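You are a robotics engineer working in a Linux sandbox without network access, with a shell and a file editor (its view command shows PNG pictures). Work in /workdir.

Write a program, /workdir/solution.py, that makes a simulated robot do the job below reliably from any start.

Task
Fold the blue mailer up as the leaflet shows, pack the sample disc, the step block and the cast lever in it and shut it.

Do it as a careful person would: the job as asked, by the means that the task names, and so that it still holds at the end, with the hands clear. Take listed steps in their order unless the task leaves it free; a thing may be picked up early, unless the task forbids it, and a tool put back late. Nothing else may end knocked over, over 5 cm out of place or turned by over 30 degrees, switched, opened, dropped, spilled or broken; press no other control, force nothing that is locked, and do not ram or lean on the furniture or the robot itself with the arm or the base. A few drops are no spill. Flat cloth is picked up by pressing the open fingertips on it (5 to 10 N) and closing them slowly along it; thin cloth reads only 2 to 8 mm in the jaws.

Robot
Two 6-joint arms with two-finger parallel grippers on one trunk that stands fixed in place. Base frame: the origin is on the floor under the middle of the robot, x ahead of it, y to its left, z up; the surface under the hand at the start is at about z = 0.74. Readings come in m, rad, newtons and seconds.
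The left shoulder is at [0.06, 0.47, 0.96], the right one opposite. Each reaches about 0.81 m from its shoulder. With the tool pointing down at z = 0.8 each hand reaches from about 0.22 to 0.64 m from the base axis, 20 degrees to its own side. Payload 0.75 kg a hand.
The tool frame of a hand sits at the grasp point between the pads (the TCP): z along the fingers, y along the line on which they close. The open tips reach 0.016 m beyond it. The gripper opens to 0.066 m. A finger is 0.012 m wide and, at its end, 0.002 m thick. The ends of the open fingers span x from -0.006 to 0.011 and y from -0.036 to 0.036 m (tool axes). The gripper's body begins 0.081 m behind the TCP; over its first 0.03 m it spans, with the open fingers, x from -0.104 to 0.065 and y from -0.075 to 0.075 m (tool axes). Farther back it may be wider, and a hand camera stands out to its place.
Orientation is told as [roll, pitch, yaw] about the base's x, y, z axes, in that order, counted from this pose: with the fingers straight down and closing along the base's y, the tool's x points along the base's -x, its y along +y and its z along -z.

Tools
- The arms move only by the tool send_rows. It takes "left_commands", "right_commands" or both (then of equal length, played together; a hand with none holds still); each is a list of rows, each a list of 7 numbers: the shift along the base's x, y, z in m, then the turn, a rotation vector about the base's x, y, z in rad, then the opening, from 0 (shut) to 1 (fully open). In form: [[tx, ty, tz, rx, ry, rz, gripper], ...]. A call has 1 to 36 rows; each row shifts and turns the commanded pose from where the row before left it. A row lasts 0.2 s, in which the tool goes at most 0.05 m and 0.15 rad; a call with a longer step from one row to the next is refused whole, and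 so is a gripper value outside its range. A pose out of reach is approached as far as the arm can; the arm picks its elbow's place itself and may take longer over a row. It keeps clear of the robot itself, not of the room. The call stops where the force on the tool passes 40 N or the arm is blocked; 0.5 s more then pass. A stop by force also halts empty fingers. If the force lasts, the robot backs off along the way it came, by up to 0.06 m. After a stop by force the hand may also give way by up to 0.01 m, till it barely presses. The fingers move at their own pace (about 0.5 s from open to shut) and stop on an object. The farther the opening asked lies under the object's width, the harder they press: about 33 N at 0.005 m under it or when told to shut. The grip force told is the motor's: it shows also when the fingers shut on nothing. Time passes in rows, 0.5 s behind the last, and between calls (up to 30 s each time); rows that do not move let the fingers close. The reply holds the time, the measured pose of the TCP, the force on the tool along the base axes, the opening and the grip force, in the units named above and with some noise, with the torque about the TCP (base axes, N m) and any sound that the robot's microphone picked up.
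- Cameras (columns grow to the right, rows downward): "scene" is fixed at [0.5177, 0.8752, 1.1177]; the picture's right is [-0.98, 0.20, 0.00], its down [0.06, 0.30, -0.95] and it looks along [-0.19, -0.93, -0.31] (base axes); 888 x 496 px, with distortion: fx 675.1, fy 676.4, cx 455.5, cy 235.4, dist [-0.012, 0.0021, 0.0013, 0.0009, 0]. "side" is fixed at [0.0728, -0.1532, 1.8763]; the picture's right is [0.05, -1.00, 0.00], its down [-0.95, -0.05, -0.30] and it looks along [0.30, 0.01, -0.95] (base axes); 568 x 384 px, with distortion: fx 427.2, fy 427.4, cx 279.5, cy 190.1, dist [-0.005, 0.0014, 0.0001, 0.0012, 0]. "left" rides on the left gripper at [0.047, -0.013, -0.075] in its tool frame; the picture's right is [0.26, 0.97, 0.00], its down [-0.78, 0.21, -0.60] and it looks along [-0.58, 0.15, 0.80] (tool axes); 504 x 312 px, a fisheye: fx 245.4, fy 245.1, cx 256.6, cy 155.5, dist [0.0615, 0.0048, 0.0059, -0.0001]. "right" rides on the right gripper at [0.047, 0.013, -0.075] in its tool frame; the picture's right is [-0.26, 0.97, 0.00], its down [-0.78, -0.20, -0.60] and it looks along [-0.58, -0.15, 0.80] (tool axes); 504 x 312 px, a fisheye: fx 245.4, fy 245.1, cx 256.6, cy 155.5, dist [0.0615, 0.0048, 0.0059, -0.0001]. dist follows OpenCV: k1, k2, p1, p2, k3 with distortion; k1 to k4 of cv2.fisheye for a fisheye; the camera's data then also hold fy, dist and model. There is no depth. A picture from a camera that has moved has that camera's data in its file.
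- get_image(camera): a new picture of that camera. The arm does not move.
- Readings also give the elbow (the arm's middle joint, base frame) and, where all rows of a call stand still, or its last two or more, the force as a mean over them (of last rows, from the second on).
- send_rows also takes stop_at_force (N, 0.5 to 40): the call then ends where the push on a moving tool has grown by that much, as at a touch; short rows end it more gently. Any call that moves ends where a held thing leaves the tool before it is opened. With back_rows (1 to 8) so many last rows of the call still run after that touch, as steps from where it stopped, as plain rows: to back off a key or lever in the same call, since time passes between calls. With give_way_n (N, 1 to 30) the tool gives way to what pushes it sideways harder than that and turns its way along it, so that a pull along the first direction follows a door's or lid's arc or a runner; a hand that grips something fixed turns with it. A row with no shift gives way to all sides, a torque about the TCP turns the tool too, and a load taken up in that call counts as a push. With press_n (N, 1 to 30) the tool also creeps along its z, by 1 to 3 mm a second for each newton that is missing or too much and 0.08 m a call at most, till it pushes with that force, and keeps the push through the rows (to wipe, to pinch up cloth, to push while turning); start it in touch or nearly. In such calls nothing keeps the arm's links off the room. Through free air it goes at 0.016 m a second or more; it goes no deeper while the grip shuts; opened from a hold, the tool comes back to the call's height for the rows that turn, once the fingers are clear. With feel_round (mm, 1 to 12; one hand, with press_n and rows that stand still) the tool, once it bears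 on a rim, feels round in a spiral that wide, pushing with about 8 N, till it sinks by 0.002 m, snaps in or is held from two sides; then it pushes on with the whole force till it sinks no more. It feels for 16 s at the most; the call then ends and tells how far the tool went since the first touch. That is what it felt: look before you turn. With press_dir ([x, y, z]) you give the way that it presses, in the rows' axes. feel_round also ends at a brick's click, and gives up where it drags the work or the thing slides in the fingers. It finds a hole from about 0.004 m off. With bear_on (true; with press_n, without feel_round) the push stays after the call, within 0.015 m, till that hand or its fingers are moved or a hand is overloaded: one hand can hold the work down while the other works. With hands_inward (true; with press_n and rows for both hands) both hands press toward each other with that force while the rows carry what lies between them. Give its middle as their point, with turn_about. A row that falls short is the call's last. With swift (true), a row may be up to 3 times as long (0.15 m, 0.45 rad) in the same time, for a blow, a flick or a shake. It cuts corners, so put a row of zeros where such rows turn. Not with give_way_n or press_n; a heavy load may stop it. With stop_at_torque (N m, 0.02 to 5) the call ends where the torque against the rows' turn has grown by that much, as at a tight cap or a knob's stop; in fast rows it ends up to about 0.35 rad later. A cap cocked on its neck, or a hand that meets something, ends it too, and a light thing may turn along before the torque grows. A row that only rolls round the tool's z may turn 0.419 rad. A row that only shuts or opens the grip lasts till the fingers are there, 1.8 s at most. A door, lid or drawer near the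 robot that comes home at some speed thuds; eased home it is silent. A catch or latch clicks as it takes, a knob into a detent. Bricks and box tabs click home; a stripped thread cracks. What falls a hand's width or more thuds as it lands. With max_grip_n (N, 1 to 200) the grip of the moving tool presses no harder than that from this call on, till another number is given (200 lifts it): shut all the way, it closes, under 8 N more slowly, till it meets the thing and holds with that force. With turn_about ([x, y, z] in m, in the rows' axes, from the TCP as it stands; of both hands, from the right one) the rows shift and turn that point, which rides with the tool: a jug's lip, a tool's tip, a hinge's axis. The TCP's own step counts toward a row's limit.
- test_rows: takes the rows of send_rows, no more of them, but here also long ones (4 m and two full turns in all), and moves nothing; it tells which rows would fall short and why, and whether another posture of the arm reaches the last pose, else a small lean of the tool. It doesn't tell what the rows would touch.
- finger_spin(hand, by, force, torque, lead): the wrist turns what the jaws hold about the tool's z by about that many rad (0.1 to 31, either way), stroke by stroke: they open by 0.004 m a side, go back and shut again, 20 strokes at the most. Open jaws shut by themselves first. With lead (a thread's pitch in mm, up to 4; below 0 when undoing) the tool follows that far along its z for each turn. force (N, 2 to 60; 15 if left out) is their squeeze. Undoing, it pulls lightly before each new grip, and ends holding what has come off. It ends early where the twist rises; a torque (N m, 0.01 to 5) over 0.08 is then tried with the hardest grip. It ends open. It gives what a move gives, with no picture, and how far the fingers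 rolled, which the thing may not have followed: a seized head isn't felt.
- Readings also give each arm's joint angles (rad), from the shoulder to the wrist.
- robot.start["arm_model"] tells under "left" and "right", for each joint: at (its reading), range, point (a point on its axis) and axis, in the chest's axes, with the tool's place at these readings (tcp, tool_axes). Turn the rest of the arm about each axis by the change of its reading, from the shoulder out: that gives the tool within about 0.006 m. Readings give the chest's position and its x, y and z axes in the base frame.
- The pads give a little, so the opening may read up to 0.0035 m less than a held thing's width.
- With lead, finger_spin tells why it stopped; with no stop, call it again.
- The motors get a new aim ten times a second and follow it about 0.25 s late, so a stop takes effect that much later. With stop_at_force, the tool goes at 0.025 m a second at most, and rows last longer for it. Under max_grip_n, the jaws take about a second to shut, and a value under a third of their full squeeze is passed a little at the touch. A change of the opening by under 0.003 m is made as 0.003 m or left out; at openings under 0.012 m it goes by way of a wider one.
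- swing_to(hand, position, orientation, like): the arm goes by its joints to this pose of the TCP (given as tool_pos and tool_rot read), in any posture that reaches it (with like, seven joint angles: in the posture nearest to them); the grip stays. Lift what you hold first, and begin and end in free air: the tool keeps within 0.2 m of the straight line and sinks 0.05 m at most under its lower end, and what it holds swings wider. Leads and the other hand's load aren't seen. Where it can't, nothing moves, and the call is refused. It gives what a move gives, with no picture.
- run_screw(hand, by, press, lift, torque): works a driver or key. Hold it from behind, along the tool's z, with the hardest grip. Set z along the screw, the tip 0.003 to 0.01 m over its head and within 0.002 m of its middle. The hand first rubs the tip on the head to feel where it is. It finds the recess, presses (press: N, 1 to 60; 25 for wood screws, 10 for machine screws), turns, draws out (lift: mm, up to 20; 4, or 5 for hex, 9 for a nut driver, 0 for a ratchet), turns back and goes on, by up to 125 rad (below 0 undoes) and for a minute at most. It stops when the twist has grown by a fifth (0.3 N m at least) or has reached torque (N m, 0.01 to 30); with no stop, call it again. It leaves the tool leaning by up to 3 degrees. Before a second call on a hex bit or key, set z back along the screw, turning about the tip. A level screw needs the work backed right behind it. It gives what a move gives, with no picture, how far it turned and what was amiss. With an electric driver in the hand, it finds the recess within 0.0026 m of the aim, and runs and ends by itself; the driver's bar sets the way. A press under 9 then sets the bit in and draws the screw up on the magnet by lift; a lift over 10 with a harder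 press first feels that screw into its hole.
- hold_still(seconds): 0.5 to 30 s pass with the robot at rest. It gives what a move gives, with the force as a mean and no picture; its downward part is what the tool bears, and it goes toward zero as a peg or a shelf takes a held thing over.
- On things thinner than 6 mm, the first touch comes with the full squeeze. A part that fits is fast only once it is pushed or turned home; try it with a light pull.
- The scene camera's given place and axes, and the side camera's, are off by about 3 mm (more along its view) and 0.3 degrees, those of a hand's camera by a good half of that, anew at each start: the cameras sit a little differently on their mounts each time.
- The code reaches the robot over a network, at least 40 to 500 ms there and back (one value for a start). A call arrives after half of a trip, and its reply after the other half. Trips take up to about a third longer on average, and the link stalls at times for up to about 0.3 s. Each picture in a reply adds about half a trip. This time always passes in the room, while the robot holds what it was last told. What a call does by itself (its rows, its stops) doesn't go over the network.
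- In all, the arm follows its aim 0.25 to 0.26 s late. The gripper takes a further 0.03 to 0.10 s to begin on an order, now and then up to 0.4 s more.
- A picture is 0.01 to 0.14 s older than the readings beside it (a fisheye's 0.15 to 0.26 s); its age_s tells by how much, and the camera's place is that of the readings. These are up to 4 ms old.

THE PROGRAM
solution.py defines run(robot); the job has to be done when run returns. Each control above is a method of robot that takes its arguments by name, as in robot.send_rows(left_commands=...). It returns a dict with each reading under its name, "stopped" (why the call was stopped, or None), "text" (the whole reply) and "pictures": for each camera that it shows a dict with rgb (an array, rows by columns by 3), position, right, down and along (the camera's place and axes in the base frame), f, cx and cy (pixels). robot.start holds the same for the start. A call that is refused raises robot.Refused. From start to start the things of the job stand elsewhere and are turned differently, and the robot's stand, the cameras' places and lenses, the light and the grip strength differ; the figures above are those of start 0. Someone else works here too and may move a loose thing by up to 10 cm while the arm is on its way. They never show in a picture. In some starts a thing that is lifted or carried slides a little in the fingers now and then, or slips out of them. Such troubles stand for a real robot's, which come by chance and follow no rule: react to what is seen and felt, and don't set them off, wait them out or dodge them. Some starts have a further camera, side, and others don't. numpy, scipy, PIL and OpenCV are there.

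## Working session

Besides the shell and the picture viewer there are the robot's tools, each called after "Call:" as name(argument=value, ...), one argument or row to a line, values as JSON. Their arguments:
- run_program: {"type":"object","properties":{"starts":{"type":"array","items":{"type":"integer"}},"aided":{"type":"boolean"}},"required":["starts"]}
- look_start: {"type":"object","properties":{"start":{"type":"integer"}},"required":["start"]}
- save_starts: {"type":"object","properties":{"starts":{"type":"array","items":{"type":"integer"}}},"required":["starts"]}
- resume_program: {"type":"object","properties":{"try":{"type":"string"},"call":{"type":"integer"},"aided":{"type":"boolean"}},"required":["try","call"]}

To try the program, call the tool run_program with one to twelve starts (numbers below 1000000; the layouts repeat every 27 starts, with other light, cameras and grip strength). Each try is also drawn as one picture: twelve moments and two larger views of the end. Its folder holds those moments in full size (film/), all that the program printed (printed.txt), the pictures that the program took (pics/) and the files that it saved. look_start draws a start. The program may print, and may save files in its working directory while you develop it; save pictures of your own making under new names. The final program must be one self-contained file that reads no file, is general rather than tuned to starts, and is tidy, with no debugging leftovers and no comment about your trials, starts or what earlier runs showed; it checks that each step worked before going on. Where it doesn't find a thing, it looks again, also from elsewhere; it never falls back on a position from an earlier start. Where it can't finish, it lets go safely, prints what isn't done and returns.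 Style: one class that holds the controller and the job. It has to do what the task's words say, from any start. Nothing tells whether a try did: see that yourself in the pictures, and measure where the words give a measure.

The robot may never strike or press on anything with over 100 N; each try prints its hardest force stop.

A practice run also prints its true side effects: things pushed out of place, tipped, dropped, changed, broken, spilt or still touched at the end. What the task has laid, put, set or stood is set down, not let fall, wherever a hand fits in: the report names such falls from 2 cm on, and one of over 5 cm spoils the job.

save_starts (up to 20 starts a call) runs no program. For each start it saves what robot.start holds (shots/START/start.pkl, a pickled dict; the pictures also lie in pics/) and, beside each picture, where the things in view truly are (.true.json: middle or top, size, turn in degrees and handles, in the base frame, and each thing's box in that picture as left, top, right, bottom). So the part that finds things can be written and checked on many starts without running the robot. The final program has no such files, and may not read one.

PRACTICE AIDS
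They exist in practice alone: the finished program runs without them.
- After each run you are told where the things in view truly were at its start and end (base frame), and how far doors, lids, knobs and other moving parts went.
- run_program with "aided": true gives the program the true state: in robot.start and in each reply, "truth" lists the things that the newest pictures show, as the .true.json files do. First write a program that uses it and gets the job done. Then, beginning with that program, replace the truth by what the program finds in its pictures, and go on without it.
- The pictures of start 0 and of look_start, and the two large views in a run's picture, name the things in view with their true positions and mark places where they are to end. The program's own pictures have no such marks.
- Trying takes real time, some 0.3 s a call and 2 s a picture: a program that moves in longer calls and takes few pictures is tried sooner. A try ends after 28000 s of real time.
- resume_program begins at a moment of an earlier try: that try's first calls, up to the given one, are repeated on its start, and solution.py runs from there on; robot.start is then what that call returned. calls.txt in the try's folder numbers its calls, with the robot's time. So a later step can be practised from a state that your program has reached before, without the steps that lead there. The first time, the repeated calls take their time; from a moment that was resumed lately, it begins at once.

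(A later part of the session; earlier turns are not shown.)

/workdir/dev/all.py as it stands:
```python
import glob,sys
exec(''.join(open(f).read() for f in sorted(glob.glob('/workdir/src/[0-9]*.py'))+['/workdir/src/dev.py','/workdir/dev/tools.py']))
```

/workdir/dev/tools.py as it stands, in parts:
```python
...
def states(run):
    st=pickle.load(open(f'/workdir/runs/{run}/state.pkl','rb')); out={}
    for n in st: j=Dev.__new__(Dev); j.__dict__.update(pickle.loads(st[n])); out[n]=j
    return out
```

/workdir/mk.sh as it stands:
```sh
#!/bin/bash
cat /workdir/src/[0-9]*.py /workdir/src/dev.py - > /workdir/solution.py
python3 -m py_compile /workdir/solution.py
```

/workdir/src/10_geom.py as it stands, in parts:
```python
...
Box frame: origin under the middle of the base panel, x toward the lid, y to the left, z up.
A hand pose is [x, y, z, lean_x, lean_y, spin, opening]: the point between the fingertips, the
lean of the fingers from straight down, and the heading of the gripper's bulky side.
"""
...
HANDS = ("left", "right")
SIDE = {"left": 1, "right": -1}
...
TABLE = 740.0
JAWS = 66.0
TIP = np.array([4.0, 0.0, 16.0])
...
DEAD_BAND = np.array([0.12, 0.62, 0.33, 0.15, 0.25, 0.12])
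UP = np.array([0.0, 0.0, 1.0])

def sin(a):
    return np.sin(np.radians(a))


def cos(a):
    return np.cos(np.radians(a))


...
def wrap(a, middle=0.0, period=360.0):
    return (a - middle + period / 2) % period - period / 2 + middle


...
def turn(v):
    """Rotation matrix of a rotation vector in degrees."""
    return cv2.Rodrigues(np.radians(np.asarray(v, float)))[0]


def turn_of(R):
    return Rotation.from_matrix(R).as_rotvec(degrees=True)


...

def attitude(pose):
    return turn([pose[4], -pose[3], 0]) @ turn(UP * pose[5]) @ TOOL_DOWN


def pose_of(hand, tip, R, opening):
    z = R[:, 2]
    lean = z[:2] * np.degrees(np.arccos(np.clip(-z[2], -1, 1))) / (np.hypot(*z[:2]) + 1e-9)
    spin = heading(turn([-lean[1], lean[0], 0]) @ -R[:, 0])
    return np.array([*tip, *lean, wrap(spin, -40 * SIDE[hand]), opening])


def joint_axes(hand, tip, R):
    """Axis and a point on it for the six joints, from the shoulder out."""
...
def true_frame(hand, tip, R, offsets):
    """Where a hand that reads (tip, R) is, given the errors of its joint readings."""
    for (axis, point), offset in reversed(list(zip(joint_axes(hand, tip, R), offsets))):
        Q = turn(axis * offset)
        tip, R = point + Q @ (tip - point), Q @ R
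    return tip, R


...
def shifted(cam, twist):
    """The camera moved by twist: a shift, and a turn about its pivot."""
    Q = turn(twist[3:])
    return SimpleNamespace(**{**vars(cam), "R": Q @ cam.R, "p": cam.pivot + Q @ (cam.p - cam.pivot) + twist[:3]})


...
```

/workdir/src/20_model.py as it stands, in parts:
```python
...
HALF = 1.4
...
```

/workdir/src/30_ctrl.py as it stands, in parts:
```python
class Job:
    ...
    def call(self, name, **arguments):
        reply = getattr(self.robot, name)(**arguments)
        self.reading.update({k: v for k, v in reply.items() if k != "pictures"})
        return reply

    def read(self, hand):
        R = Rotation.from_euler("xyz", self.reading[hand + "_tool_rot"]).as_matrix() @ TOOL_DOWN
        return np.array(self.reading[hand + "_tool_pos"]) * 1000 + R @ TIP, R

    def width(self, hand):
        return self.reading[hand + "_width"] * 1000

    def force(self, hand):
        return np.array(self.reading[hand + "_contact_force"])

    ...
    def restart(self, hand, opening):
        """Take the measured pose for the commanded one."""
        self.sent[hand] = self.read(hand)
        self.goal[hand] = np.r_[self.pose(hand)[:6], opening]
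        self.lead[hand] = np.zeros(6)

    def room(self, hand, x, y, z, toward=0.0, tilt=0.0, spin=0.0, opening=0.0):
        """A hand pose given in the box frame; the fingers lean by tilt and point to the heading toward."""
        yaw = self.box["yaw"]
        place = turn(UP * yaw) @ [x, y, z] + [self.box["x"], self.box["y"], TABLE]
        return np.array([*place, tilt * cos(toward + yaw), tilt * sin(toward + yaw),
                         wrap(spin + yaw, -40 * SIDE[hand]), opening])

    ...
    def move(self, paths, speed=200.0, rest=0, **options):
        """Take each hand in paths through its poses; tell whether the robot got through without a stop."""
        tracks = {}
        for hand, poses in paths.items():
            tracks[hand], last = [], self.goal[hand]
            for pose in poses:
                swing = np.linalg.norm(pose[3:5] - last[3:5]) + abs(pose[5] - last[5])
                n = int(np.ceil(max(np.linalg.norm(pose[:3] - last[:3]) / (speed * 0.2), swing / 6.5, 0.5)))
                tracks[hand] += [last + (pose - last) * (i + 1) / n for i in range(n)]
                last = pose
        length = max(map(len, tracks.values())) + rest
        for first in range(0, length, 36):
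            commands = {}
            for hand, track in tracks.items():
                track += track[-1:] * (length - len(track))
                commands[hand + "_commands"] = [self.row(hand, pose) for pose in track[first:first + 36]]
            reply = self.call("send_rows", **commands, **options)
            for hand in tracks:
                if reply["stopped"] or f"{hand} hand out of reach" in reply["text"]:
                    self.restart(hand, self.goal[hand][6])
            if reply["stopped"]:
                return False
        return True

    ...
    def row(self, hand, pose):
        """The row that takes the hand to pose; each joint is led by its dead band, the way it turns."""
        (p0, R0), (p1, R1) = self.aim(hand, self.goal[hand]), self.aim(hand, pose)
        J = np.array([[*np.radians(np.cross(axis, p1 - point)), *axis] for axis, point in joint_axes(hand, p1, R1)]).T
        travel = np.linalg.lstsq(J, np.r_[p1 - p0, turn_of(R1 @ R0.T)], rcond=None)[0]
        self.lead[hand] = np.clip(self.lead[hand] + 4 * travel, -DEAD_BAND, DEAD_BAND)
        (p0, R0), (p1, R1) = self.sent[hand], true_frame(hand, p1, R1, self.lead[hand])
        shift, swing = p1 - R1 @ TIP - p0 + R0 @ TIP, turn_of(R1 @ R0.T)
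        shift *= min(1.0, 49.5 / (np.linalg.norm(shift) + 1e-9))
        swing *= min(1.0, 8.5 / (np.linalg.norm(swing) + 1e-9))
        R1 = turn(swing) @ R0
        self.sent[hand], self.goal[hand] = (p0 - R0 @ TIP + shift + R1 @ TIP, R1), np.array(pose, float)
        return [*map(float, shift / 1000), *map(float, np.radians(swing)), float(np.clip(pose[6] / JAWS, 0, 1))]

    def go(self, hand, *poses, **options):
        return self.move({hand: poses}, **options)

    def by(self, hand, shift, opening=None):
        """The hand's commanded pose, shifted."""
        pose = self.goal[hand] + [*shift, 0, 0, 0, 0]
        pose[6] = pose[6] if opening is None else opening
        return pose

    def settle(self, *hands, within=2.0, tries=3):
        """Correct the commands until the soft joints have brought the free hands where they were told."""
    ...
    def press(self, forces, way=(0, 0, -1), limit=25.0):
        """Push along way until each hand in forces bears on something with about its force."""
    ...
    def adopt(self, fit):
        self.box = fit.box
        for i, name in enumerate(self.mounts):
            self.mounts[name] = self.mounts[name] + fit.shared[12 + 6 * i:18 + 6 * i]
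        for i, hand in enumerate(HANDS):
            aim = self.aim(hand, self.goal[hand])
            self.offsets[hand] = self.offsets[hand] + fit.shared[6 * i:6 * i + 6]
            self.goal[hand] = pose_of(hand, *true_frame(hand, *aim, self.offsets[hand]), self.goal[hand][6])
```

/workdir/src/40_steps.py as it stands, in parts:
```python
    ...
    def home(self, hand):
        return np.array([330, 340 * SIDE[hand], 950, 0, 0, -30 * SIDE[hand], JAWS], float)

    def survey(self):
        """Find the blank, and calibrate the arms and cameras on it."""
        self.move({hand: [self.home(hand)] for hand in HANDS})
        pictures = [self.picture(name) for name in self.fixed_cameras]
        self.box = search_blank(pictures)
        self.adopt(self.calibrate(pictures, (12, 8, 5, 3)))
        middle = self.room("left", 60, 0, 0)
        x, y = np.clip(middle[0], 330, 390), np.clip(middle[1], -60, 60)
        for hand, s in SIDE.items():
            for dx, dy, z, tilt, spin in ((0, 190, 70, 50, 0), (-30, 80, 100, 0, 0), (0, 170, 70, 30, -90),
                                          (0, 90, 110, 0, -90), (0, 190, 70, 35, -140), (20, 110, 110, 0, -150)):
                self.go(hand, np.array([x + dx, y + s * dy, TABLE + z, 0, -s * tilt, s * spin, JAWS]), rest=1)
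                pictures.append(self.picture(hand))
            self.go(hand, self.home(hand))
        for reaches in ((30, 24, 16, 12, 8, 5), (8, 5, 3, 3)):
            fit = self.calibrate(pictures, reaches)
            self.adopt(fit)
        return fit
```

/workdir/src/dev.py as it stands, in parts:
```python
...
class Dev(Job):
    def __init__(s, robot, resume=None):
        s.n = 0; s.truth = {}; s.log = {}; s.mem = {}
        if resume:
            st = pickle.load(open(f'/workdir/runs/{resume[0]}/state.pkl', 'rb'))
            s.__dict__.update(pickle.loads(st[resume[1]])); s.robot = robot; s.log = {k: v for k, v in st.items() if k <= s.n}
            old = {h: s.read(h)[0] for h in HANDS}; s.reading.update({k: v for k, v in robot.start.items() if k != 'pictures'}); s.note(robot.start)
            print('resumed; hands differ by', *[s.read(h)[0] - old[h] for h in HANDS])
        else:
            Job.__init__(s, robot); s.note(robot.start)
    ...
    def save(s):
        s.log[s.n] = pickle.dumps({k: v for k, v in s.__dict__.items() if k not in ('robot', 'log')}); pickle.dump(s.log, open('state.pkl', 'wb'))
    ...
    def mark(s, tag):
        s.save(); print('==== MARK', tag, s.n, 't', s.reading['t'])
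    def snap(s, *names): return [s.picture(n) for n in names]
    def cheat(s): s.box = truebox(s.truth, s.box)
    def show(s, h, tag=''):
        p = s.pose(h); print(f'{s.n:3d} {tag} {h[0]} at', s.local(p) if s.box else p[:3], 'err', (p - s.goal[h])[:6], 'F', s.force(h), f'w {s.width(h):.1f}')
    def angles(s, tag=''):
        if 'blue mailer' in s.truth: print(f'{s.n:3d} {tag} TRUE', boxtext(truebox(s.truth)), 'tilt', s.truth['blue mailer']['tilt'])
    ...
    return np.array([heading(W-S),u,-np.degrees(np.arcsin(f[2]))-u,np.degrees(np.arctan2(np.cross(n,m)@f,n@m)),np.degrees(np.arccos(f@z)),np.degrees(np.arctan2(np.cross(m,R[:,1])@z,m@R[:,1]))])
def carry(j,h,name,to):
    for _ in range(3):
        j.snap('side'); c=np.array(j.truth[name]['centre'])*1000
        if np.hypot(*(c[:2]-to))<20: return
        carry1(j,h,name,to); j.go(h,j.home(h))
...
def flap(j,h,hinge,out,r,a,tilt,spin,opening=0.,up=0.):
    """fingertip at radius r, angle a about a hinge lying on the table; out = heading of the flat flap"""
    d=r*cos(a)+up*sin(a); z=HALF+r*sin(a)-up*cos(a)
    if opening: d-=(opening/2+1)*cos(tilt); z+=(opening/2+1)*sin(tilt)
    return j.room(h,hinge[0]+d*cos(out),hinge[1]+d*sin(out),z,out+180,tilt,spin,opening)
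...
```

```bash
cd /workdir; cat > /tmp/k2.py <<'EOF'
exec(open('/workdir/dev/all.py').read())
np.set_printoptions(precision=3)
S=states('021_start20')
def exact(j,h):
    m=j.reading['arm_model'][h]; q=j.reading[h+'_joint angles']; R=np.eye(3); t=np.zeros(3); out=[]
    for i in (0,1,3,4,5,6):
        ax=R@np.array(m['axis'][i]); p=R@np.array(m['point'][i])*1000+t; out.append((ax,p+[0,0,960]))
        Q=turn(ax*np.degrees(q[i]-m['at'][i])); R=Q@R; t=p+Q@(t-p)
    return out,R@np.array(m['tcp'])*1000+t+[0,0,960]
for n in (119,134):
  for h in HANDS:
    j=S[n]; A,tcp=exact(j,h); p,R=j.read(h); print(h,tcp,p-R@TIP, np.degrees(j.reading[h+'_joint angles']))
    B=joint_axes(h,p,R)
    for (a,q),(b,r) in zip(A,B): print('   ',a,q,'|',b,r)
EOF
python3 /tmp/k2.py | cut -c1-200
```

```text
left [398.121  85.492 759.524] [398.3  85.2 759.8] [ 37.987  40.107   0.    100.726  65.89   31.398 -18.22 ]
    [ 0.  0. -1.] [ 60.  470.  911.9] | [0. 0. 1.] [ 60. 470. 960.]
    [0.615 0.788 0.   ] [ 60. 470. 960.] | [ 0.615  0.788 -0.   ] [ 60. 470. 960.]
    [ 0.615  0.788 -0.   ] [ 248.209  323.054 1151.068] | [ 0.615  0.788 -0.   ] [ 248.157  323.064 1151.423]
    [-0.498  0.389  0.775] [347.851 245.305 996.028] | [ 0.498 -0.389 -0.775] [397.55  206.399 918.892]
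    [-0.306  0.758 -0.576] [397.593 206.321 918.552] | [-0.308  0.756 -0.577] [397.55  206.399 918.892]
    [-0.002  0.605  0.796] [397.832 142.992 835.159] | [ 0.004 -0.606 -0.795] [397.55  206.399 918.892]
right [ 328.671 -335.999  961.729] [ 328.5 -336.1  961.7] [ 27.502  -7.277   0.    117.514  -1.604  70.474  -0.974]
    [0. 0. 1.] [  60. -470.  912.] | [0. 0. 1.] [  60. -470.  960.]
    [-0.462  0.887  0.   ] [  60. -470.  960.] | [-0.462  0.887  0.   ] [  60. -470.  960.]
    [-0.462  0.887  0.   ] [  78.684 -460.257 1265.086] | [-0.462  0.887  0.   ] [  78.394 -460.421 1265.296]
    [ 0.832  0.433 -0.346] [ 245.163 -373.602 1195.953] | [ 0.832  0.433 -0.346] [ 328.078 -330.389 1161.618]
    [-0.47   0.882 -0.026] [ 328.426 -330.235 1161.366] | [-0.47   0.882 -0.026] [ 328.078 -330.389 1161.618]
    [ 0.001 -0.029 -1.   ] [ 328.547 -333.304 1056.6  ] | [ 0.002 -0.029 -1.   ] [ 328.078 -330.389 1161.618]
left [403.713  81.612 758.618] [404.1  81.2 759.4] [ 37.873  40.909   0.     99.809  67.895  31.112 -20.111]
    [ 0.  0. -1.] [ 60.  470.  911.9] | [0. 0. 1.] [ 60. 470. 960.]
    [0.614 0.789 0.   ] [ 60. 470. 960.] | [ 0.614  0.79  -0.   ] [ 60. 470. 960.]
    [0.614 0.789 0.   ] [ 250.595  321.803 1147.707] | [ 0.614  0.79  -0.   ] [ 250.512  321.935 1148.196]
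    [-0.5    0.389  0.774] [350.637 244.063 992.919] | [ 0.501 -0.39  -0.773] [400.869 205.077 916.384]
    [-0.335  0.737 -0.587] [400.584 205.083 915.572] | [-0.334  0.737 -0.588] [400.869 205.077 916.384]
    [-0.015  0.618  0.786] [402.187 140.369 833.266] | [ 0.016 -0.619 -0.785] [400.869 205.077 916.384]
right [340.753 -68.783 770.524] [340.8 -68.7 771.1] [ 48.186  33.805   0.    106.799  49.905  22.403  11.001]
    [0. 0. 1.] [  60. -470.  912.] | [0. 0. 1.] [  60. -470.  960.]
    [-0.745  0.667  0.   ] [  60. -470.  960.] | [-0.745  0.667  0.   ] [  60. -470.  960.]
    [-0.745  0.667  0.   ] [ 204.236 -308.733 1176.125] | [-0.745  0.667  0.   ] [ 204.132 -308.966 1176.633]
    [ 0.423  0.473 -0.773] [ 288.912 -214.099 1021.599] | [ 0.424  0.474 -0.772] [ 331.399 -166.776  945.148]
    [-0.086  0.87   0.486] [ 331.264 -166.756  944.303] | [-0.089  0.87   0.485] [ 331.399 -166.776  945.148]
    [ 0.047  0.49  -0.87 ] [ 336.214 -115.37   853.087] | [ 0.047  0.49  -0.87 ] [ 331.399 -166.776  945.148]
```

```bash
cd /workdir; ./mk.sh <<'EOF'
def run(robot):
    j=Dev(robot,('018_start20',110)); h='right'
    p=np.array([400,-250,752,0,0,30,0.]); j.go(h,p+[0,0,60,0,0,0,0],p); j.settle(h); j.go(h,j.by(h,[0,0,-12]),speed=50); j.press({h:14})
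    p0,R0=j.sent[h]; rec=[]
    def send(d):
        (pa,Ra),(pb,Rb)=j.sent[h],true_frame(h,p0,R0,d); j.sent[h]=(pb,Rb)
        row=[*map(float,(pb-Rb@TIP-pa+Ra@TIP)/1000),*map(float,np.radians(turn_of(Rb@Ra.T))),0.]
        r=j.call('send_rows',right_commands=[row]+[[0.]*7]*5); t0=j.reading['t']
        p,R=j.read(h); A=joint_axes(h,p,R); J=np.array([[*np.radians(np.cross(a,p-q)),*a] for a,q in A]).T
        dq=np.linalg.solve(J,np.r_[pb-p,turn_of(Rb@R.T)]); F=j.force(h); M=np.array(j.reading[h+'_ft_torque'])
        rec.append(np.r_[d,dq,[-a@(np.cross((p-R@TIP-q)/1000,F)+M) for a,q in A],F,p])
    for i,a in ((0,1.5),(1,.4),(2,.5),(3,3),(4,1.2)):
        for m in (1,2,1,0,-1,-2,-1,0): send(np.eye(6)[i]*a*m)
    np.save('rec.npy',np.array(rec)); j.go(h,j.by(h,[0,0,60]))
EOF
```

```text
(no output)
```

Call:
resume_program(
  try="018_start20",
  call=110,
  aided=true,
)

```text
start 20: the program ran to its end; ended at 242 s after 47 calls; force stops 1, the hardest at 43 N; side effects: none; picture: runs/023_start20/film.png
truly, at the start (base frame, m): blue mailer middle [0.325, 0.051, 0.741], turned -93.0 degrees; sample disc middle [0.596, 0.25, 0.748], turned -76.0 degrees; blue mailer inside top [0.329, 0.051, 0.743], turned -93.0 degrees; step block middle [0.46, 0.274, 0.748], turned 102.0 degrees; cast lever middle [0.391, -0.224, 0.748], turned -147.0 degrees; blue mailer left inner wall middle [0.335, 0.259, 0.741], turned to 0.0 degrees (shut 90.0, open 0.0); blue mailer left wall top middle [0.333, 0.221, 0.741], turned to 0.0 degrees (shut 90.0, open 0.0); blue mailer left back ear middle [0.425, 0.168, 0.741], turned to 0.0 degrees (shut 90.0, open 0.0); blue mailer left outer wall middle [0.331, 0.184, 0.741], turned to 0.0 degrees (shut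 90.0, open 0.0); blue mailer left lid wing middle [0.521, 0.154, 0.741], turned to 0.0 degrees (shut 90.0, open 0.0); blue mailer right outer wall middle [0.318, -0.082, 0.741], turned to 0.0 degrees (shut 90.0, open 0.0); blue mailer right front ear middle [0.224, -0.067, 0.741], turned to -0.0 degrees (shut 90.0, open 0.0); blue mailer right wall top middle [0.316, -0.12, 0.741], turned to 0.0 degrees (shut 90.0, open 0.0); blue mailer right inner wall middle [0.314, -0.157, 0.741], turned to 0.0 degrees (shut 90.0, open 0.0); blue mailer left front ear middle [0.236, 0.178, 0.741], turned to -0.0 degrees (shut 90.0, open 0.0); blue mailer right back ear middle [0.413, -0.076, 0.741], turned to 0.0 degrees (shut 90.0, open 0.0)
truly, at the end (base frame, m): blue mailer middle [0.378, 0.043, 0.742], turned -5.0 degrees; sample disc middle [0.563, 0.426, 0.748], turned -76.0 degrees; blue mailer inside top [0.378, 0.047, 0.743], turned -5.0 degrees; step block middle [0.626, 0.34, 0.748], turned 100.0 degrees; cast lever middle [0.367, -0.402, 0.748], turned -148.0 degrees; blue mailer front wall middle [0.369, -0.053, 0.742], turned to 0.0 degrees (shut 90.0, open 0.0); blue mailer right front ear middle [0.491, -0.063, 0.742], turned to -0.0 degrees (shut 90.0, open 0.0); blue mailer tuck flap middle [0.404, 0.323, 0.742], turned to 0.0 degrees (shut 90.0, open 0.0); blue mailer left lid wing middle [0.283, 0.243, 0.742], turned to 0.1 degrees (shut 90.0, open 0.0); blue mailer lid middle [0.395, 0.232, 0.742], turned to -0.0 degrees (shut 90.0, open 0.0); blue mailer left front ear middle [0.247, -0.04, 0.742], turned to 0.1 degrees (shut 90.0, open 0.0); blue mailer left back ear middle [0.264, 0.148, 0.742], turned to 0.0 degrees (shut 90.0, open 0.0); leaflet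 middle [0.698, -0.302, 0.873], turned -87.0 degrees; blue mailer back wall middle [0.387, 0.138, 0.742], turned to 0.0 degrees (shut 90.0, open 0.0); blue mailer right lid wing middle [0.508, 0.222, 0.742], turned to 0.0 degrees (shut 90.0, open 0.0); blue mailer right outer wall middle [0.51, 0.03, 0.742], turned to 0.0 degrees (shut 90.0, open 0.0)
truly, parts that move: blue mailer left inner wall turns from 90 (shut) to 0 (open) degrees: 0 at the start, 0 to 0 on the way, 0 at the end; blue mailer left wall top turns from 90 (shut) to 0 (open) degrees: 0 at the start, 0 to 0 on the way, 0 at the end; blue mailer left back ear turns from 90 (shut) to 0 (open) degrees: 0 at the start, -0.1 to 0 on the way, 0 at the end; blue mailer left outer wall turns from 90 (shut) to 0 (open) degrees: 0 at the start, 0 to 0 on the way, 0 at the end; blue mailer left lid wing turns from 90 (shut) to 0 (open) degrees: 0 at the start, 0 to 0.1 on the way, 0.1 at the end; blue mailer right outer wall turns from 90 (shut) to 0 (open) degrees: 0 at the start, 0 to 0 on the way, 0 at the end; blue mailer right front ear turns from 90 (shut) to 0 (open) degrees: -0 at the start, -0 to -0 on the way, -0 at the end; blue mailer right wall top turns from 90 (shut) to 0 (open) degrees: 0 at the start, -0.3 to 0 on the way, -0.3 at the end
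resumed; hands differ by [ 0.1 -0.1  0.3] [-0.7 -1.  -0.1]
   # 154 ['stopped in row 3 (right hand): the force on the tool passed its limit at 43 N (the readings are from after the stop); the commanded pose is now the measured one']
```

```bash
cd /workdir; python3 - <<'EOF'
import numpy as np,glob
np.set_printoptions(precision=2,suppress=True,linewidth=200)
r=np.load(sorted(glob.glob('runs/*/rec.npy'))[-1])
for x in r: print(int(np.abs(x[:6]).argmax()),'%5.1f'%x[:6].sum(),x[6:11],x[12:17],x[18:21].round(1),x[21:].round(1))
for i in range(5):
    k,b=np.polyfit(r[:,6+i],r[:,12+i],1); print(i,k*57.3,b,(r[:,12+i]-k*r[:,6+i]-b).std())
EOF
```

```text
0   1.5 [ 1.26  1.44 -0.04  0.55 -0.85] [ 1.81  5.53 -0.48  0.59 -2.12] [-5.4 -8.7 18.7] [ 403.8 -248.7  740.1]
0   3.0 [ 2.8   1.37  0.12  0.34 -0.96] [ 3.53  6.9   0.13  1.24 -2.21] [ -3.1 -12.3  22.2] [ 403.8 -248.5  740.1]
0   1.5 [ 1.25  1.46 -0.07  0.53 -0.81] [ 1.83  4.9  -0.27  0.69 -1.73] [-4.1 -8.1 16.2] [ 403.7 -248.6  740.1]
0   0.0 [-0.01  1.47 -0.11 -0.06 -0.76] [ 0.14  5.54  0.    0.06 -1.84] [-6.3 -4.5 18.1] [ 403.9 -248.8  740. ]
0  -1.5 [-1.44  1.46 -0.08 -0.2  -0.77] [-1.26  5.81  0.07 -0.32 -1.88] [-8.2 -1.9 18.9] [ 403.8 -248.8  740. ]
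0  -3.0 [-2.69  1.42 -0.03 -0.78 -0.75] [-3.01  5.7   0.6  -1.02 -1.55] [-9.1  2.9 17.8] [ 404.  -249.1  739.9]
0  -1.5 [-1.36  1.44 -0.07 -0.35 -0.77] [-1.51  5.76 -0.15 -0.62 -1.94] [-9.4 -1.4 18.9] [ 404.  -248.9  739.9]
0   0.0 [ 0.13  1.46 -0.09 -0.37 -0.77] [ 0.6   6.17  0.07  0.13 -1.99] [-6.4 -5.7 20. ] [ 404.  -248.8  740. ]
1   0.4 [-0.06  1.83 -0.04  0.14 -0.82] [ 0.41  7.18  0.39  0.09 -2.09] [-7.1 -5.6 22.7] [ 404.  -248.8  740. ]
1   0.8 [-0.08  2.19  0.01  0.23 -0.83] [ 0.32  9.03  0.58  0.09 -2.57] [-8.9 -6.6 28.4] [ 404.1 -248.8  739.9]
1   0.4 [-0.09  1.78  0.06  0.21 -0.99] [ 0.24  6.81  0.13  0.02 -2.06] [-7.7 -5.5 21.7] [ 403.9 -248.8  740. ]
0   0.0 [-0.06  1.4   0.04  0.12 -0.98] [ 0.45  5.83 -0.    0.05 -1.93] [-6.4 -5.2 19. ] [ 403.9 -248.8  740. ]
1  -0.4 [-0.    1.01  0.01 -0.06 -0.95] [ 0.13  4.43 -0.5   0.04 -1.74] [-6.4 -4.5 15.1] [ 403.9 -248.8  740. ]
1  -0.8 [ 0.    0.62  0.   -0.06 -0.94] [ 0.18  2.86 -0.92 -0.03 -1.55] [-5.5 -3.9 10.8] [ 403.9 -248.8  740. ]
1  -0.4 [-0.    1.06 -0.09 -0.04 -0.78] [ 0.39  4.97 -0.15  0.09 -1.81] [-5.6 -4.7 16.6] [ 403.9 -248.7  740. ]
0   0.0 [-0.01  1.45 -0.08 -0.04 -0.79] [ 0.26  6.01  1.02  0.08 -1.34] [-4.2 -3.4 18. ] [ 403.9 -248.7  740. ]
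2   0.5 [-0.01  1.44  0.41 -0.04 -0.77] [-0.07  6.31  1.5  -0.   -1.05] [-3.9 -2.3 18. ] [ 403.8 -248.7  740. ]
2   1.0 [-0.04  1.62  0.55  0.03 -0.18] [ 0.01  5.61  2.55  0.02 -0.1 ] [-0.4 -0.3 14. ] [ 403.8 -248.7  740.1]
2   0.5 [-0.03  1.59  0.14  0.01 -0.36] [ 0.19  5.43  1.38  0.06 -0.89] [-2.7 -2.3 15.5] [ 403.8 -248.7  740.1]
0   0.0 [-0.03  1.42 -0.02  0.04 -0.88] [ 0.15  5.03  0.58  0.03 -1.35] [-4.2 -3.1 15.6] [ 403.9 -248.8  740. ]
2  -0.5 [ 0.02  1.29 -0.26 -0.09 -1.29] [ 0.47  4.51 -2.04  0.18 -2.76] [-9.9 -7.8 17.8] [ 404.  -248.8  740. ]
2  -1.0 [ 0.02  1.28 -0.74 -0.09 -1.3 ] [-0.02  4.6  -2.52 -0.05 -3.16] [-11.8  -7.5  19. ] [ 404.1 -248.8  740. ]
2  -0.5 [-0.02  1.27 -0.22 -0.01 -1.31] [-0.12  5.04 -1.82 -0.03 -2.84] [-10.7  -6.6  19.3] [ 404.1 -248.7  740. ]
0   0.0 [ 0.07  1.32  0.16 -0.25 -1.12] [ 0.39  6.74  0.2   0.14 -2.18] [-6.8 -5.5 21.8] [ 404.1 -248.7  740. ]
3   3.0 [ 0.82  1.32  0.14  0.72 -1.09] [ 1.66  6.46  0.24  0.66 -1.96] [-4.8 -8.1 20.6] [ 404.1 -249.1  739.9]
3   6.0 [ 1.64  1.35  0.04  1.44 -1.02] [ 2.71  4.97 -0.44  1.03 -1.83] [ -3.5 -10.3  16.8] [ 403.9 -249.4  739.9]
3   3.0 [ 1.04  1.39  0.    0.15 -0.92] [ 1.81  5.73  0.19  0.57 -1.81] [-3.9 -7.6 18.5] [ 404.  -249.2  739.9]
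0   0.0 [-0.04  1.36  0.1   0.12 -1.01] [ 0.4   5.74 -0.15  0.08 -1.95] [-6.8 -5.4 18.8] [ 404.2 -248.8  740. ]
3  -3.0 [-0.8   1.36  0.06 -0.77 -0.92] [-1.18  4.76  0.09 -0.51 -1.5 ] [-7.1 -0.9 15.4] [ 404.3 -248.4  740.1]
3  -6.0 [-1.73  1.29  0.11 -1.16 -0.95] [-2.09  4.82 -0.49 -0.84 -1.75] [-10.1  -0.2  16.3] [ 404.6 -248.1  740.1]
3  -3.0 [-1.03  1.31  0.11 -0.19 -0.92] [-0.87  4.81 -0.04 -0.21 -1.59] [-6.9 -2.1 15.7] [ 404.5 -248.2  740. ]
0   0.0 [-0.04  1.39  0.03  0.03 -0.82] [ 0.37  4.83 -0.05  0.18 -1.63] [-5.3 -4.6 15.8] [ 404.3 -248.5  739.9]
4   1.2 [-0.05  1.15  0.5   0.05 -0.38] [ 0.46  3.06  1.12  0.18 -0.19] [-0.4 -1.6  7.9] [ 404.1 -248.6  740. ]
4   2.4 [-0.04  1.09  0.66  0.04  0.03] [-0.1   2.56  2.01  0.    0.62] [1.6 1.3 4.7] [ 402.6 -249.8  740.2]
4   1.2 [-0.04  1.28  0.23  0.11 -0.48] [ 0.44  6.28  2.24  0.16 -0.58] [-1.3 -2.1 16.7] [ 402.7 -249.8  740. ]
0   0.0 [-0.04  1.33  0.15  0.12 -1.53] [ 0.14  7.04 -0.21 -0.01 -2.53] [-8.6 -5.8 23.4] [ 402.8 -249.8  740. ]
4  -1.2 [-0.03  1.6  -0.41  0.13 -1.81] [-0.05  7.27 -2.29  0.02 -3.94] [-14.2  -9.1  27.6] [ 403.  -249.7  739.9]
4  -2.4 [ 0.22  1.66 -0.47 -0.2  -2.99] [ 0.02  0.23  0.02  0.01 -0.06] [-0.2 -0.2  0.7] [ 403.3 -250.5  740.2]
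4  -1.2 [ 0.16  1.64 -0.44 -0.06 -2.61] [-0.09 -0.   -0.25 -0.04 -0.08] [-0.9 -0.3  0.2] [ 400.9 -252.2  740.2]
0   0.0 [-0.13  1.63 -0.41  0.26 -2.67] [0.14 0.08 0.01 0.08 0.04] [ 0.  -0.4  0.1] [ 396.5 -253.7  740.4]
0 72.17793161168403 0.2456982063505125 0.24027821331692412
1 114.51160202931445 2.3233620598073847 1.7995011701944654
2 169.16674428880032 0.061397166724355474 0.7018774588637771
3 48.763675649463536 0.06008433304094673 0.22276677917401233
4 0.8708070804850458 -1.6201082895447767 0.9146077034811344
```

```bash
cd /workdir; python3 - <<'EOF'
import re
g=open('src/10_geom.py').read()
g=g.replace('''A hand pose is [x, y, z, lean_x, lean_y, spin, opening]: the point between the fingertips, the
lean of the fingers from straight down, and the heading of the gripper's bulky side.''','''A hand pose is [x, y, z, lean_x, lean_y, spin, opening, fx, fy, fz]: the point between the
fingertips, the lean of the fingers from straight down, the heading of the gripper's bulky side,
the opening, and the force in N with which the fingertips are to push there.''')
g=g.replace('''UP = np.array''','''STIFFNESS = np.array([1190.0, 3900.0, 3700.0, 850.0, 2100.0, 500.0])  # N mm per degree
UP = np.array''')
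g=g.replace('''    return np.array([*tip, *lean, wrap(spin, -40 * SIDE[hand]), opening])
''','''    return np.array([*tip, *lean, wrap(spin, -40 * SIDE[hand]), opening, 0, 0, 0])
''')
g=g.replace('''def attitude(pose):''','''def hand_pose(x, y, z, lean_x=0.0, lean_y=0.0, spin=0.0, opening=0.0, force=(0, 0, 0)):
    return np.array([x, y, z, lean_x, lean_y, spin, opening, *force], float)


def attitude(pose):''')
open('src/10_geom.py','w').write(g)
c=open('src/30_ctrl.py').read()
c=c.replace("self.goal[hand] = np.r_[self.pose(hand)[:6], opening]","self.goal[hand] = hand_pose(*self.pose(hand)[:6], opening)")
c=c.replace('''spin=0.0, opening=0.0):
        """A hand pose given''','''spin=0.0, opening=0.0, force=(0, 0, 0)):
        """A hand pose given''')
c=c.replace('''        return np.array([*place, tilt * cos(toward + yaw), tilt * sin(toward + yaw),
                         wrap(spin + yaw, -40 * SIDE[hand]), opening])''','''        return hand_pose(*place, tilt * cos(toward + yaw), tilt * sin(toward + yaw),
                         wrap(spin + yaw, -40 * SIDE[hand]), opening, turn(UP * yaw) @ force)''')
c=c.replace('''                n = int(np.ceil(max(np.linalg.norm(pose[:3] - last[:3]) / (speed * 0.2), swing / 6.5, 0.5)))''','''                n = int(np.ceil(max(np.linalg.norm(pose[:3] - last[:3]) / (speed * 0.2), swing / 6.5,
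                                    np.linalg.norm(pose[7:] - last[7:]) / 6, 0.5)))''')
c=c.replace('''        """The row that takes the hand to pose; each joint is led by its dead band, the way it turns."""''','''        """The row that takes the hand to pose; each soft joint is led by its dead band and by its load."""''')
c=c.replace('''        (p0, R0), (p1, R1) = self.sent[hand], true_frame(hand, p1, R1, self.lead[hand])''','''        load = np.degrees(pose[7:] @ J[:3]) / STIFFNESS
        (p0, R0), (p1, R1) = self.sent[hand], true_frame(hand, p1, R1, self.lead[hand] + load)''')
c=c.replace('''    def by(self, hand, shift, opening=None):
        """The hand's commanded pose, shifted."""
        pose = self.goal[hand] + [*shift, 0, 0, 0, 0]
        pose[6] = pose[6] if opening is None else opening
        return pose
''','''    def by(self, hand, shift, opening=None, force=(0, 0, 0)):
        """The hand's commanded pose, shifted."""
        return changed(self.goal[hand], shift, opening, force)
''')
c=c.replace("self.goal[hand] = pose_of(hand, *true_frame(hand, *aim, self.offsets[hand]), self.goal[hand][6])","self.goal[hand][:6] = pose_of(hand, *true_frame(hand, *aim, self.offsets[hand]), 0)[:6]")
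open('src/30_ctrl.py','w').write(c)
g=open('src/10_geom.py').read()
g=g.replace('''def attitude(pose):''','''def changed(pose, shift=(0, 0, 0), opening=None, force=(0, 0, 0)):
    return hand_pose(*pose[:3] + shift, *pose[3:6], pose[6] if opening is None else opening, force)


def attitude(pose):''')
open('src/10_geom.py','w').write(g)
s=open('src/40_steps.py').read()
s=s.replace("np.array([330, 340 * SIDE[hand], 950, 0, 0, -30 * SIDE[hand], JAWS], float)","hand_pose(330, 340 * SIDE[hand], 950, 0, 0, -30 * SIDE[hand], JAWS)")
s=s.replace("np.array([x + dx, y + s * dy, TABLE + z, 0, -s * tilt, s * spin, JAWS])","hand_pose(x + dx, y + s * dy, TABLE + z, 0, -s * tilt, s * spin, JAWS)")
open('src/40_steps.py','w').write(s)
d=open('src/dev.py').read()
d=d[:d.index('def carry(j')]
d=d.replace("            old = {h: s.read(h)[0] for h in HANDS};","            s.goal = {h: np.r_[g, 0, 0, 0][:10] for h, g in s.goal.items()}\n            old = {h: s.read(h)[0] for h in HANDS};")
d=d.replace("""'err', (p - s.goal[h])[:6], 'F', s.force(h), f'w {s.width(h):.1f}')""","""'err', turn(UP * -s.box['yaw']) @ (p - s.goal[h])[:3], 'F', turn(UP * -s.box['yaw']) @ -s.force(h), f'w {s.width(h):.1f}')""")
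d+='''def flap(j,h,hinge,out,r,a,tilt,spin,opening=0.,up=0.,along=0.,across=0.,down=0.):
    """(lower) fingertip at radius r, angle a about a hinge lying on the table; out = heading of the flat flap"""
    d=r*cos(a)+up*sin(a); z=HALF+r*sin(a)-up*cos(a)
    if opening: d-=(opening/2+1)*cos(tilt); z+=(opening/2+1)*sin(tilt)
    fo=-along*cos(a)-across*sin(a); fz=-along*sin(a)+across*cos(a)-down
    return j.room(h,hinge[0]+d*cos(out),hinge[1]+d*sin(out),z,out+180,tilt,spin,opening,(fo*cos(out),fo*sin(out),fz))
def hold(j,h,x,y,toward,tilt,spin,force=20,opening=0):
    p=j.room(h,x,y,12,toward,tilt,spin,opening); j.go(h,changed(p,[0,0,90]),p); j.settle(h)
    j.go(h,j.by(h,[0,0,-9]),j.by(h,[0,0,-9],force=(0,0,-force)),speed=50); j.show(h,'hold')
'''
open('src/dev.py','w').write(d)
EOF
./mk.sh <<'EOF'
def run(robot):
    j=Dev(robot,('018_start20',110)); j.cheat()
    hold(j,'left',35,0,180,35,-90,22)
    h='right'; H=(-61.5,30); R=69.2
    at=lambda r,a,**k:flap(j,h,H,180,r,a,55,-90,66,**k)
    p=at(R+9,0,up=-7); j.go(h,changed(p,[0,0,60]),p); j.settle(h); j.go(h,at(R+9,0,up=1.4),at(R+9,0,up=1.4,down=3),speed=50); j.show(h,'table'); j.snap(h); j.cheat()
    j.go(h,at(R,0,up=1.4,down=3,along=3),at(R,0,up=1.4,down=2,along=10),speed=40); j.show(h,'butt'); j.angles(); j.show('left')
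    j.go(h,at(R,0,along=10,across=2),*[at(R,a,along=10,across=3) for a in (3,7,12,18,24,30,36,42,48,54)],speed=100); j.show(h,'lift'); j.show('left'); j.angles()
    j.go(h,at(R+30,50),at(R+35,12)); j.show(h); j.settle(h); j.snap(h); j.angles('rest'); j.cheat(); j.mark('picked')
    if j.box['front']<10: return
    at=lambda r,a,f=0:flap(j,h,H,180,r,a,50,-90,0,3,across=f)
    j.go(h,at(95,5),at(52,10)); j.show(h); j.angles()
    for top in (90,135,155,165,172,180):
        j.go(h,*[at(52,a,3) for a in np.arange(20 if top==90 else 80,top,12)],at(52,top,3),speed=100); j.show(h); j.angles('max')
        j.go(h,*[at(52,a) for a in np.arange(top,75,-15)],at(54,60 if top>100 else 30),speed=100); j.snap('side'); j.angles('rest')
    j.mark('front')
EOF
```

```text
(no output)
```

Call:
resume_program(
  try="018_start20",
  call=110,
  aided=true,
)

```text
start 20: the program ran to its end; ended at 182 s after 16 calls; force stops 1, the hardest at 40 N; side effects: labbox is still touched; picture: runs/024_start20/film.png
truly, at the start (base frame, m): blue mailer middle [0.325, 0.051, 0.741], turned -93.0 degrees; sample disc middle [0.596, 0.25, 0.748], turned -76.0 degrees; blue mailer inside top [0.329, 0.051, 0.743], turned -93.0 degrees; step block middle [0.46, 0.274, 0.748], turned 102.0 degrees; cast lever middle [0.391, -0.224, 0.748], turned -147.0 degrees; blue mailer left inner wall middle [0.335, 0.259, 0.741], turned to 0.0 degrees (shut 90.0, open 0.0); blue mailer left wall top middle [0.333, 0.221, 0.741], turned to 0.0 degrees (shut 90.0, open 0.0); blue mailer left back ear middle [0.425, 0.168, 0.741], turned to 0.0 degrees (shut 90.0, open 0.0); blue mailer left outer wall middle [0.331, 0.184, 0.741], turned to 0.0 degrees (shut 90.0,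 open 0.0); blue mailer left lid wing middle [0.521, 0.154, 0.741], turned to 0.0 degrees (shut 90.0, open 0.0); blue mailer right outer wall middle [0.318, -0.082, 0.741], turned to 0.0 degrees (shut 90.0, open 0.0); blue mailer right front ear middle [0.224, -0.067, 0.741], turned to -0.0 degrees (shut 90.0, open 0.0); blue mailer right wall top middle [0.316, -0.12, 0.741], turned to 0.0 degrees (shut 90.0, open 0.0); blue mailer right inner wall middle [0.314, -0.157, 0.741], turned to 0.0 degrees (shut 90.0, open 0.0); blue mailer left front ear middle [0.236, 0.178, 0.741], turned to -0.0 degrees (shut 90.0, open 0.0); blue mailer right back ear middle [0.413, -0.076, 0.741], turned to 0.0 degrees (shut 90.0, open 0.0)
truly, at the end (base frame, m): blue mailer middle [0.379, 0.046, 0.741], turned -7.0 degrees; sample disc middle [0.563, 0.426, 0.748], turned -76.0 degrees; blue mailer inside top [0.38, 0.05, 0.743], turned -7.0 degrees; step block middle [0.626, 0.34, 0.748], turned 100.0 degrees; cast lever middle [0.367, -0.402, 0.748], turned -148.0 degrees; blue mailer back wall middle [0.391, 0.141, 0.742], turned to 0.0 degrees (shut 90.0, open 0.0); blue mailer front wall middle [0.367, -0.049, 0.742], turned to 0.1 degrees (shut 90.0, open 0.0); blue mailer right back ear middle [0.513, 0.124, 0.742], turned to 0.1 degrees (shut 90.0, open 0.0); blue mailer right outer wall middle [0.511, 0.029, 0.742], turned to 0.1 degrees (shut 90.0, open 0.0); blue mailer left front ear middle [0.246, -0.033, 0.742], turned to 0.1 degrees (shut 90.0, open 0.0); blue mailer left back ear middle [0.269, 0.155, 0.742], turned to 0.0 degrees (shut 90.0, open 0.0); blue mailer left outer wall middle [0.247, 0.063, 0.742], turned to 0.0 degrees (shut 90.0, open 0.0); blue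 mailer lid middle [0.403, 0.235, 0.742], turned to -0.0 degrees (shut 90.0, open 0.0); blue mailer right front ear middle [0.489, -0.064, 0.742], turned to 0.0 degrees (shut 90.0, open 0.0); blue mailer right wall top middle [0.549, 0.024, 0.742], turned to -0.3 degrees (shut 90.0, open 0.0); blue mailer left wall top middle [0.21, 0.067, 0.742], turned to 0.0 degrees (shut 90.0, open 0.0)
truly, parts that move: blue mailer left inner wall turns from 90 (shut) to 0 (open) degrees: 0 at the start, 0 to 0 on the way, 0 at the end; blue mailer left wall top turns from 90 (shut) to 0 (open) degrees: 0 at the start, 0 to 0 on the way, 0 at the end; blue mailer left back ear turns from 90 (shut) to 0 (open) degrees: 0 at the start, 0 to 0 on the way, 0 at the end; blue mailer left outer wall turns from 90 (shut) to 0 (open) degrees: 0 at the start, 0 to 0 on the way, 0 at the end; blue mailer left lid wing turns from 90 (shut) to 0 (open) degrees: 0 at the start, 0 to 0.1 on the way, 0.1 at the end; blue mailer right outer wall turns from 90 (shut) to 0 (open) degrees: 0 at the start, 0 to 0.1 on the way, 0.1 at the end; blue mailer right front ear turns from 90 (shut) to 0 (open) degrees: -0 at the start, -0 to -0 on the way, 0 at the end; blue mailer right wall top turns from 90 (shut) to 0 (open) degrees: 0 at the start, -0.3 to 0 on the way, -0.3 at the end
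resumed; hands differ by [ 0.1 -0.1  0.3] [-0.7 -1.  -0.1]
115 hold l at [34.7 -0.9  1.8] err [-0.3 -0.9 -1.2] F [  4.    1.6 -21.8] w 0.0
120 table r at [-120.1   29.9   29.4] err [ 0.1 -0.1  1.5] F [  6.6  -4.4 -11.5] w 64.8
   # 122 ['stopped in row 4 (right hand): the force on the tool passed its limit at 40 N (the readings are from after the stop); the commanded pose is now the measured one']
122 butt r at [-114.4   26.2   30. ] err [0. 0. 0.] F [-1.2  0.2 -0.6] w 65.4
122  TRUE (378,42,85.0)  tilt 0
122  l at [35.9 -1.   2.3] err [-0.1 -1.1 -0.7] F [-2.  -2.6 -6. ] w 0.0
123 lift r at [-78.3  44.2  76.5] err [ 4.4 14.2 -8.8] F [-0.6  0.   3.1] w 65.8
123  l at [37.1 -3.   2.6] err [ 1.1 -3.1 -0.4] F [-0.7 -0.3 -1. ] w 0.0
123  TRUE (379,46,83.0)  tilt 0
124  r at [-145.6   31.    51.7] err [-1.7  1.   0.7] F [ 0.8  0.5 -1.7] w 65.8
126 rest TRUE (379,46,83.0)  tilt 0
==== MARK picked 126 t 181.8
```

```bash
cd /workdir; python3 - <<'EOF'
c=open('src/30_ctrl.py').read()
c=c.replace('''    def room(self, hand''','''    def relax(self, hand):
        """Let the hand's next move begin where the hand is, without any lead."""
        self.goal[hand][:3] = self.pose(hand)[:3]
        self.lead[hand] = np.zeros(6)

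    def room(self, hand''',1)
open('src/30_ctrl.py','w').write(c)
EOF
./mk.sh <<'EOF'
def run(robot):
    j=Dev(robot,('024_start20',120)); j.snap('right'); j.cheat()
    h='right'; H=(-61.5,30); R=69.2
    at=lambda r,a,**k:flap(j,h,H,180,r,a,55,-90,66,**k)
    j.relax(h); dz=j.goal[h][2]-at(R+9,0)[2]; print('dz',dz)
    j.go(h,j.by(h,[0,0,0],force=(0,0,-3))); j.show(h,'relaxed')
    at=lambda r,a,**k:flap(j,h,H,180,r,a,55,-90,66,**k)+np.eye(10)[2]*dz
    j.go(h,at(R-2,0,down=1,along=9),speed=20); j.show(h,'butt'); j.angles(); j.show('left')
    j.go(h,at(R-2,0,along=10,across=2),*[at(R-2,a,along=10,across=3) for a in (3,7,12,18,24,30,36,42,48,54)],speed=100); j.show(h,'lift'); j.show('left'); j.angles()
    j.go(h,at(R+30,50),at(R+35,12)); j.show(h); j.settle(h); j.snap(h); j.angles('rest'); j.cheat(); j.mark('picked')
    if j.box['front']<10: return
    at=lambda r,a,f=0:flap(j,h,H,180,r,a,50,-90,0,3,across=f)
    j.go(h,at(95,5),at(52,10)); j.show(h); j.angles()
    for top in (90,135,155,165,172,180):
        j.go(h,*[at(52,a,3) for a in np.arange(20 if top==90 else 80,top,12)],at(52,top,3),speed=100); j.show(h); j.angles('max')
        j.go(h,*[at(52,a) for a in np.arange(top,75,-15)],at(54,60 if top>100 else 30),speed=100); j.snap('side'); j.angles('rest')
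    j.mark('front')
EOF
```

```text
(no output)
```

Call:
resume_program(
  try="024_start20",
  call=120,
  aided=true,
)

```text
start 20: the program ran to its end; ended at 183 s after 7 calls; force stops 0; side effects: labbox is still touched; picture: runs/025_start20/film.png
truly, at the start (base frame, m): blue mailer middle [0.325, 0.051, 0.741], turned -93.0 degrees; sample disc middle [0.596, 0.25, 0.748], turned -76.0 degrees; blue mailer inside top [0.329, 0.051, 0.743], turned -93.0 degrees; step block middle [0.46, 0.274, 0.748], turned 102.0 degrees; cast lever middle [0.391, -0.224, 0.748], turned -147.0 degrees; blue mailer left inner wall middle [0.335, 0.259, 0.741], turned to 0.0 degrees (shut 90.0, open 0.0); blue mailer left wall top middle [0.333, 0.221, 0.741], turned to 0.0 degrees (shut 90.0, open 0.0); blue mailer left back ear middle [0.425, 0.168, 0.741], turned to 0.0 degrees (shut 90.0, open 0.0); blue mailer left outer wall middle [0.331, 0.184, 0.741], turned to 0.0 degrees (shut 90.0, open 0.0); blue mailer left lid wing middle [0.521, 0.154, 0.741], turned to 0.0 degrees (shut 90.0, open 0.0); blue mailer right outer wall middle [0.318, -0.082, 0.741], turned to 0.0 degrees (shut 90.0, open 0.0); blue mailer right front ear middle [0.224, -0.067, 0.741], turned to -0.0 degrees (shut 90.0, open 0.0); blue mailer right wall top middle [0.316, -0.12, 0.741], turned to 0.0 degrees (shut 90.0, open 0.0); blue mailer right inner wall middle [0.314, -0.157, 0.741], turned to 0.0 degrees (shut 90.0, open 0.0); blue mailer left front ear middle [0.236, 0.178, 0.741], turned to -0.0 degrees (shut 90.0, open 0.0); blue mailer right back ear middle [0.413, -0.076, 0.741], turned to 0.0 degrees (shut 90.0, open 0.0)
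truly, at the end (base frame, m): blue mailer middle [0.378, 0.043, 0.741], turned -5.0 degrees; sample disc middle [0.563, 0.426, 0.748], turned -76.0 degrees; blue mailer inside top [0.379, 0.047, 0.743], turned -5.0 degrees; step block middle [0.626, 0.34, 0.748], turned 100.0 degrees; cast lever middle [0.367, -0.402, 0.748], turned -148.0 degrees; blue mailer back wall middle [0.387, 0.138, 0.741], turned to 0.0 degrees (shut 90.0, open 0.0); blue mailer front wall middle [0.37, -0.053, 0.741], turned to -0.0 degrees (shut 90.0, open 0.0); blue mailer right back ear middle [0.509, 0.126, 0.742], turned to 0.1 degrees (shut 90.0, open 0.0); blue mailer left front ear middle [0.248, -0.041, 0.742], turned to 0.1 degrees (shut 90.0, open 0.0); blue mailer right outer wall middle [0.511, 0.031, 0.742], turned to 0.1 degrees (shut 90.0, open 0.0); blue mailer left back ear middle [0.265, 0.148, 0.742], turned to 0.0 degrees (shut 90.0, open 0.0); blue mailer left outer wall middle [0.246, 0.055, 0.741], turned to 0.0 degrees (shut 90.0, open 0.0); blue mailer lid middle [0.395, 0.232, 0.742], turned to -0.0 degrees (shut 90.0, open 0.0); blue mailer right wall top middle [0.548, 0.027, 0.742], turned to -0.3 degrees (shut 90.0, open 0.0); blue mailer right front ear middle [0.492, -0.063, 0.742], turned to 0.0 degrees (shut 90.0, open 0.0); blue mailer left wall top middle [0.208, 0.058, 0.742], turned to -0.0 degrees (shut 90.0, open 0.0)
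truly, parts that move: blue mailer left inner wall turns from 90 (shut) to 0 (open) degrees: 0 at the start, 0 to 0 on the way, 0 at the end; blue mailer left wall top turns from 90 (shut) to 0 (open) degrees: 0 at the start, 0 to 0 on the way, -0 at the end; blue mailer left back ear turns from 90 (shut) to 0 (open) degrees: 0 at the start, 0 to 0 on the way, 0 at the end; blue mailer left outer wall turns from 90 (shut) to 0 (open) degrees: 0 at the start, 0 to 0 on the way, 0 at the end; blue mailer left lid wing turns from 90 (shut) to 0 (open) degrees: 0 at the start, 0 to 0.1 on the way, 0.1 at the end; blue mailer right outer wall turns from 90 (shut) to 0 (open) degrees: 0 at the start, 0 to 0.1 on the way, 0.1 at the end; blue mailer right front ear turns from 90 (shut) to 0 (open) degrees: -0 at the start, -0 to -0 on the way, 0 at the end; blue mailer right wall top turns from 90 (shut) to 0 (open) degrees: 0 at the start, -0.3 to 0 on the way, -0.3 at the end
resumed; hands differ by [0.1 0.  0.1] [ 0.1 -0.   0.1]
dz 0.19120545144028256
122 relaxed r at [-119.2   29.9   29.5] err [-0.1 -0.1  0. ] F [ 0.7  0.8 -5.7] w 64.8
123 butt r at [-108.    31.9   32.1] err [1.2 1.9 2.7] F [ 17.8  -6.6 -11.9] w 66.0
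123  TRUE (378,42,85.0)  tilt 0
123  l at [36.2 -1.2  1.6] err [ 0.2 -1.2 -1.4] F [ -2.5  -1.8 -29.2] w 0.0
124 lift r at [-75.4  43.3  76.4] err [ 6.1 13.3 -7.4] F [-0.3  0.4  2.6] w 65.8
124  l at [36.3 -1.2  1.7] err [ 0.3 -1.2 -1.3] F [  1.   -0.7 -29. ] w 0.0
124  TRUE (378,43,85.0)  tilt 0
125  r at [-143.6   30.1   54.2] err [0.3 0.1 3.1] F [-1.2  0.7 -1. ] w 65.8
127 rest TRUE (378,43,85.0)  tilt 0
==== MARK picked 127 t 182.3
```

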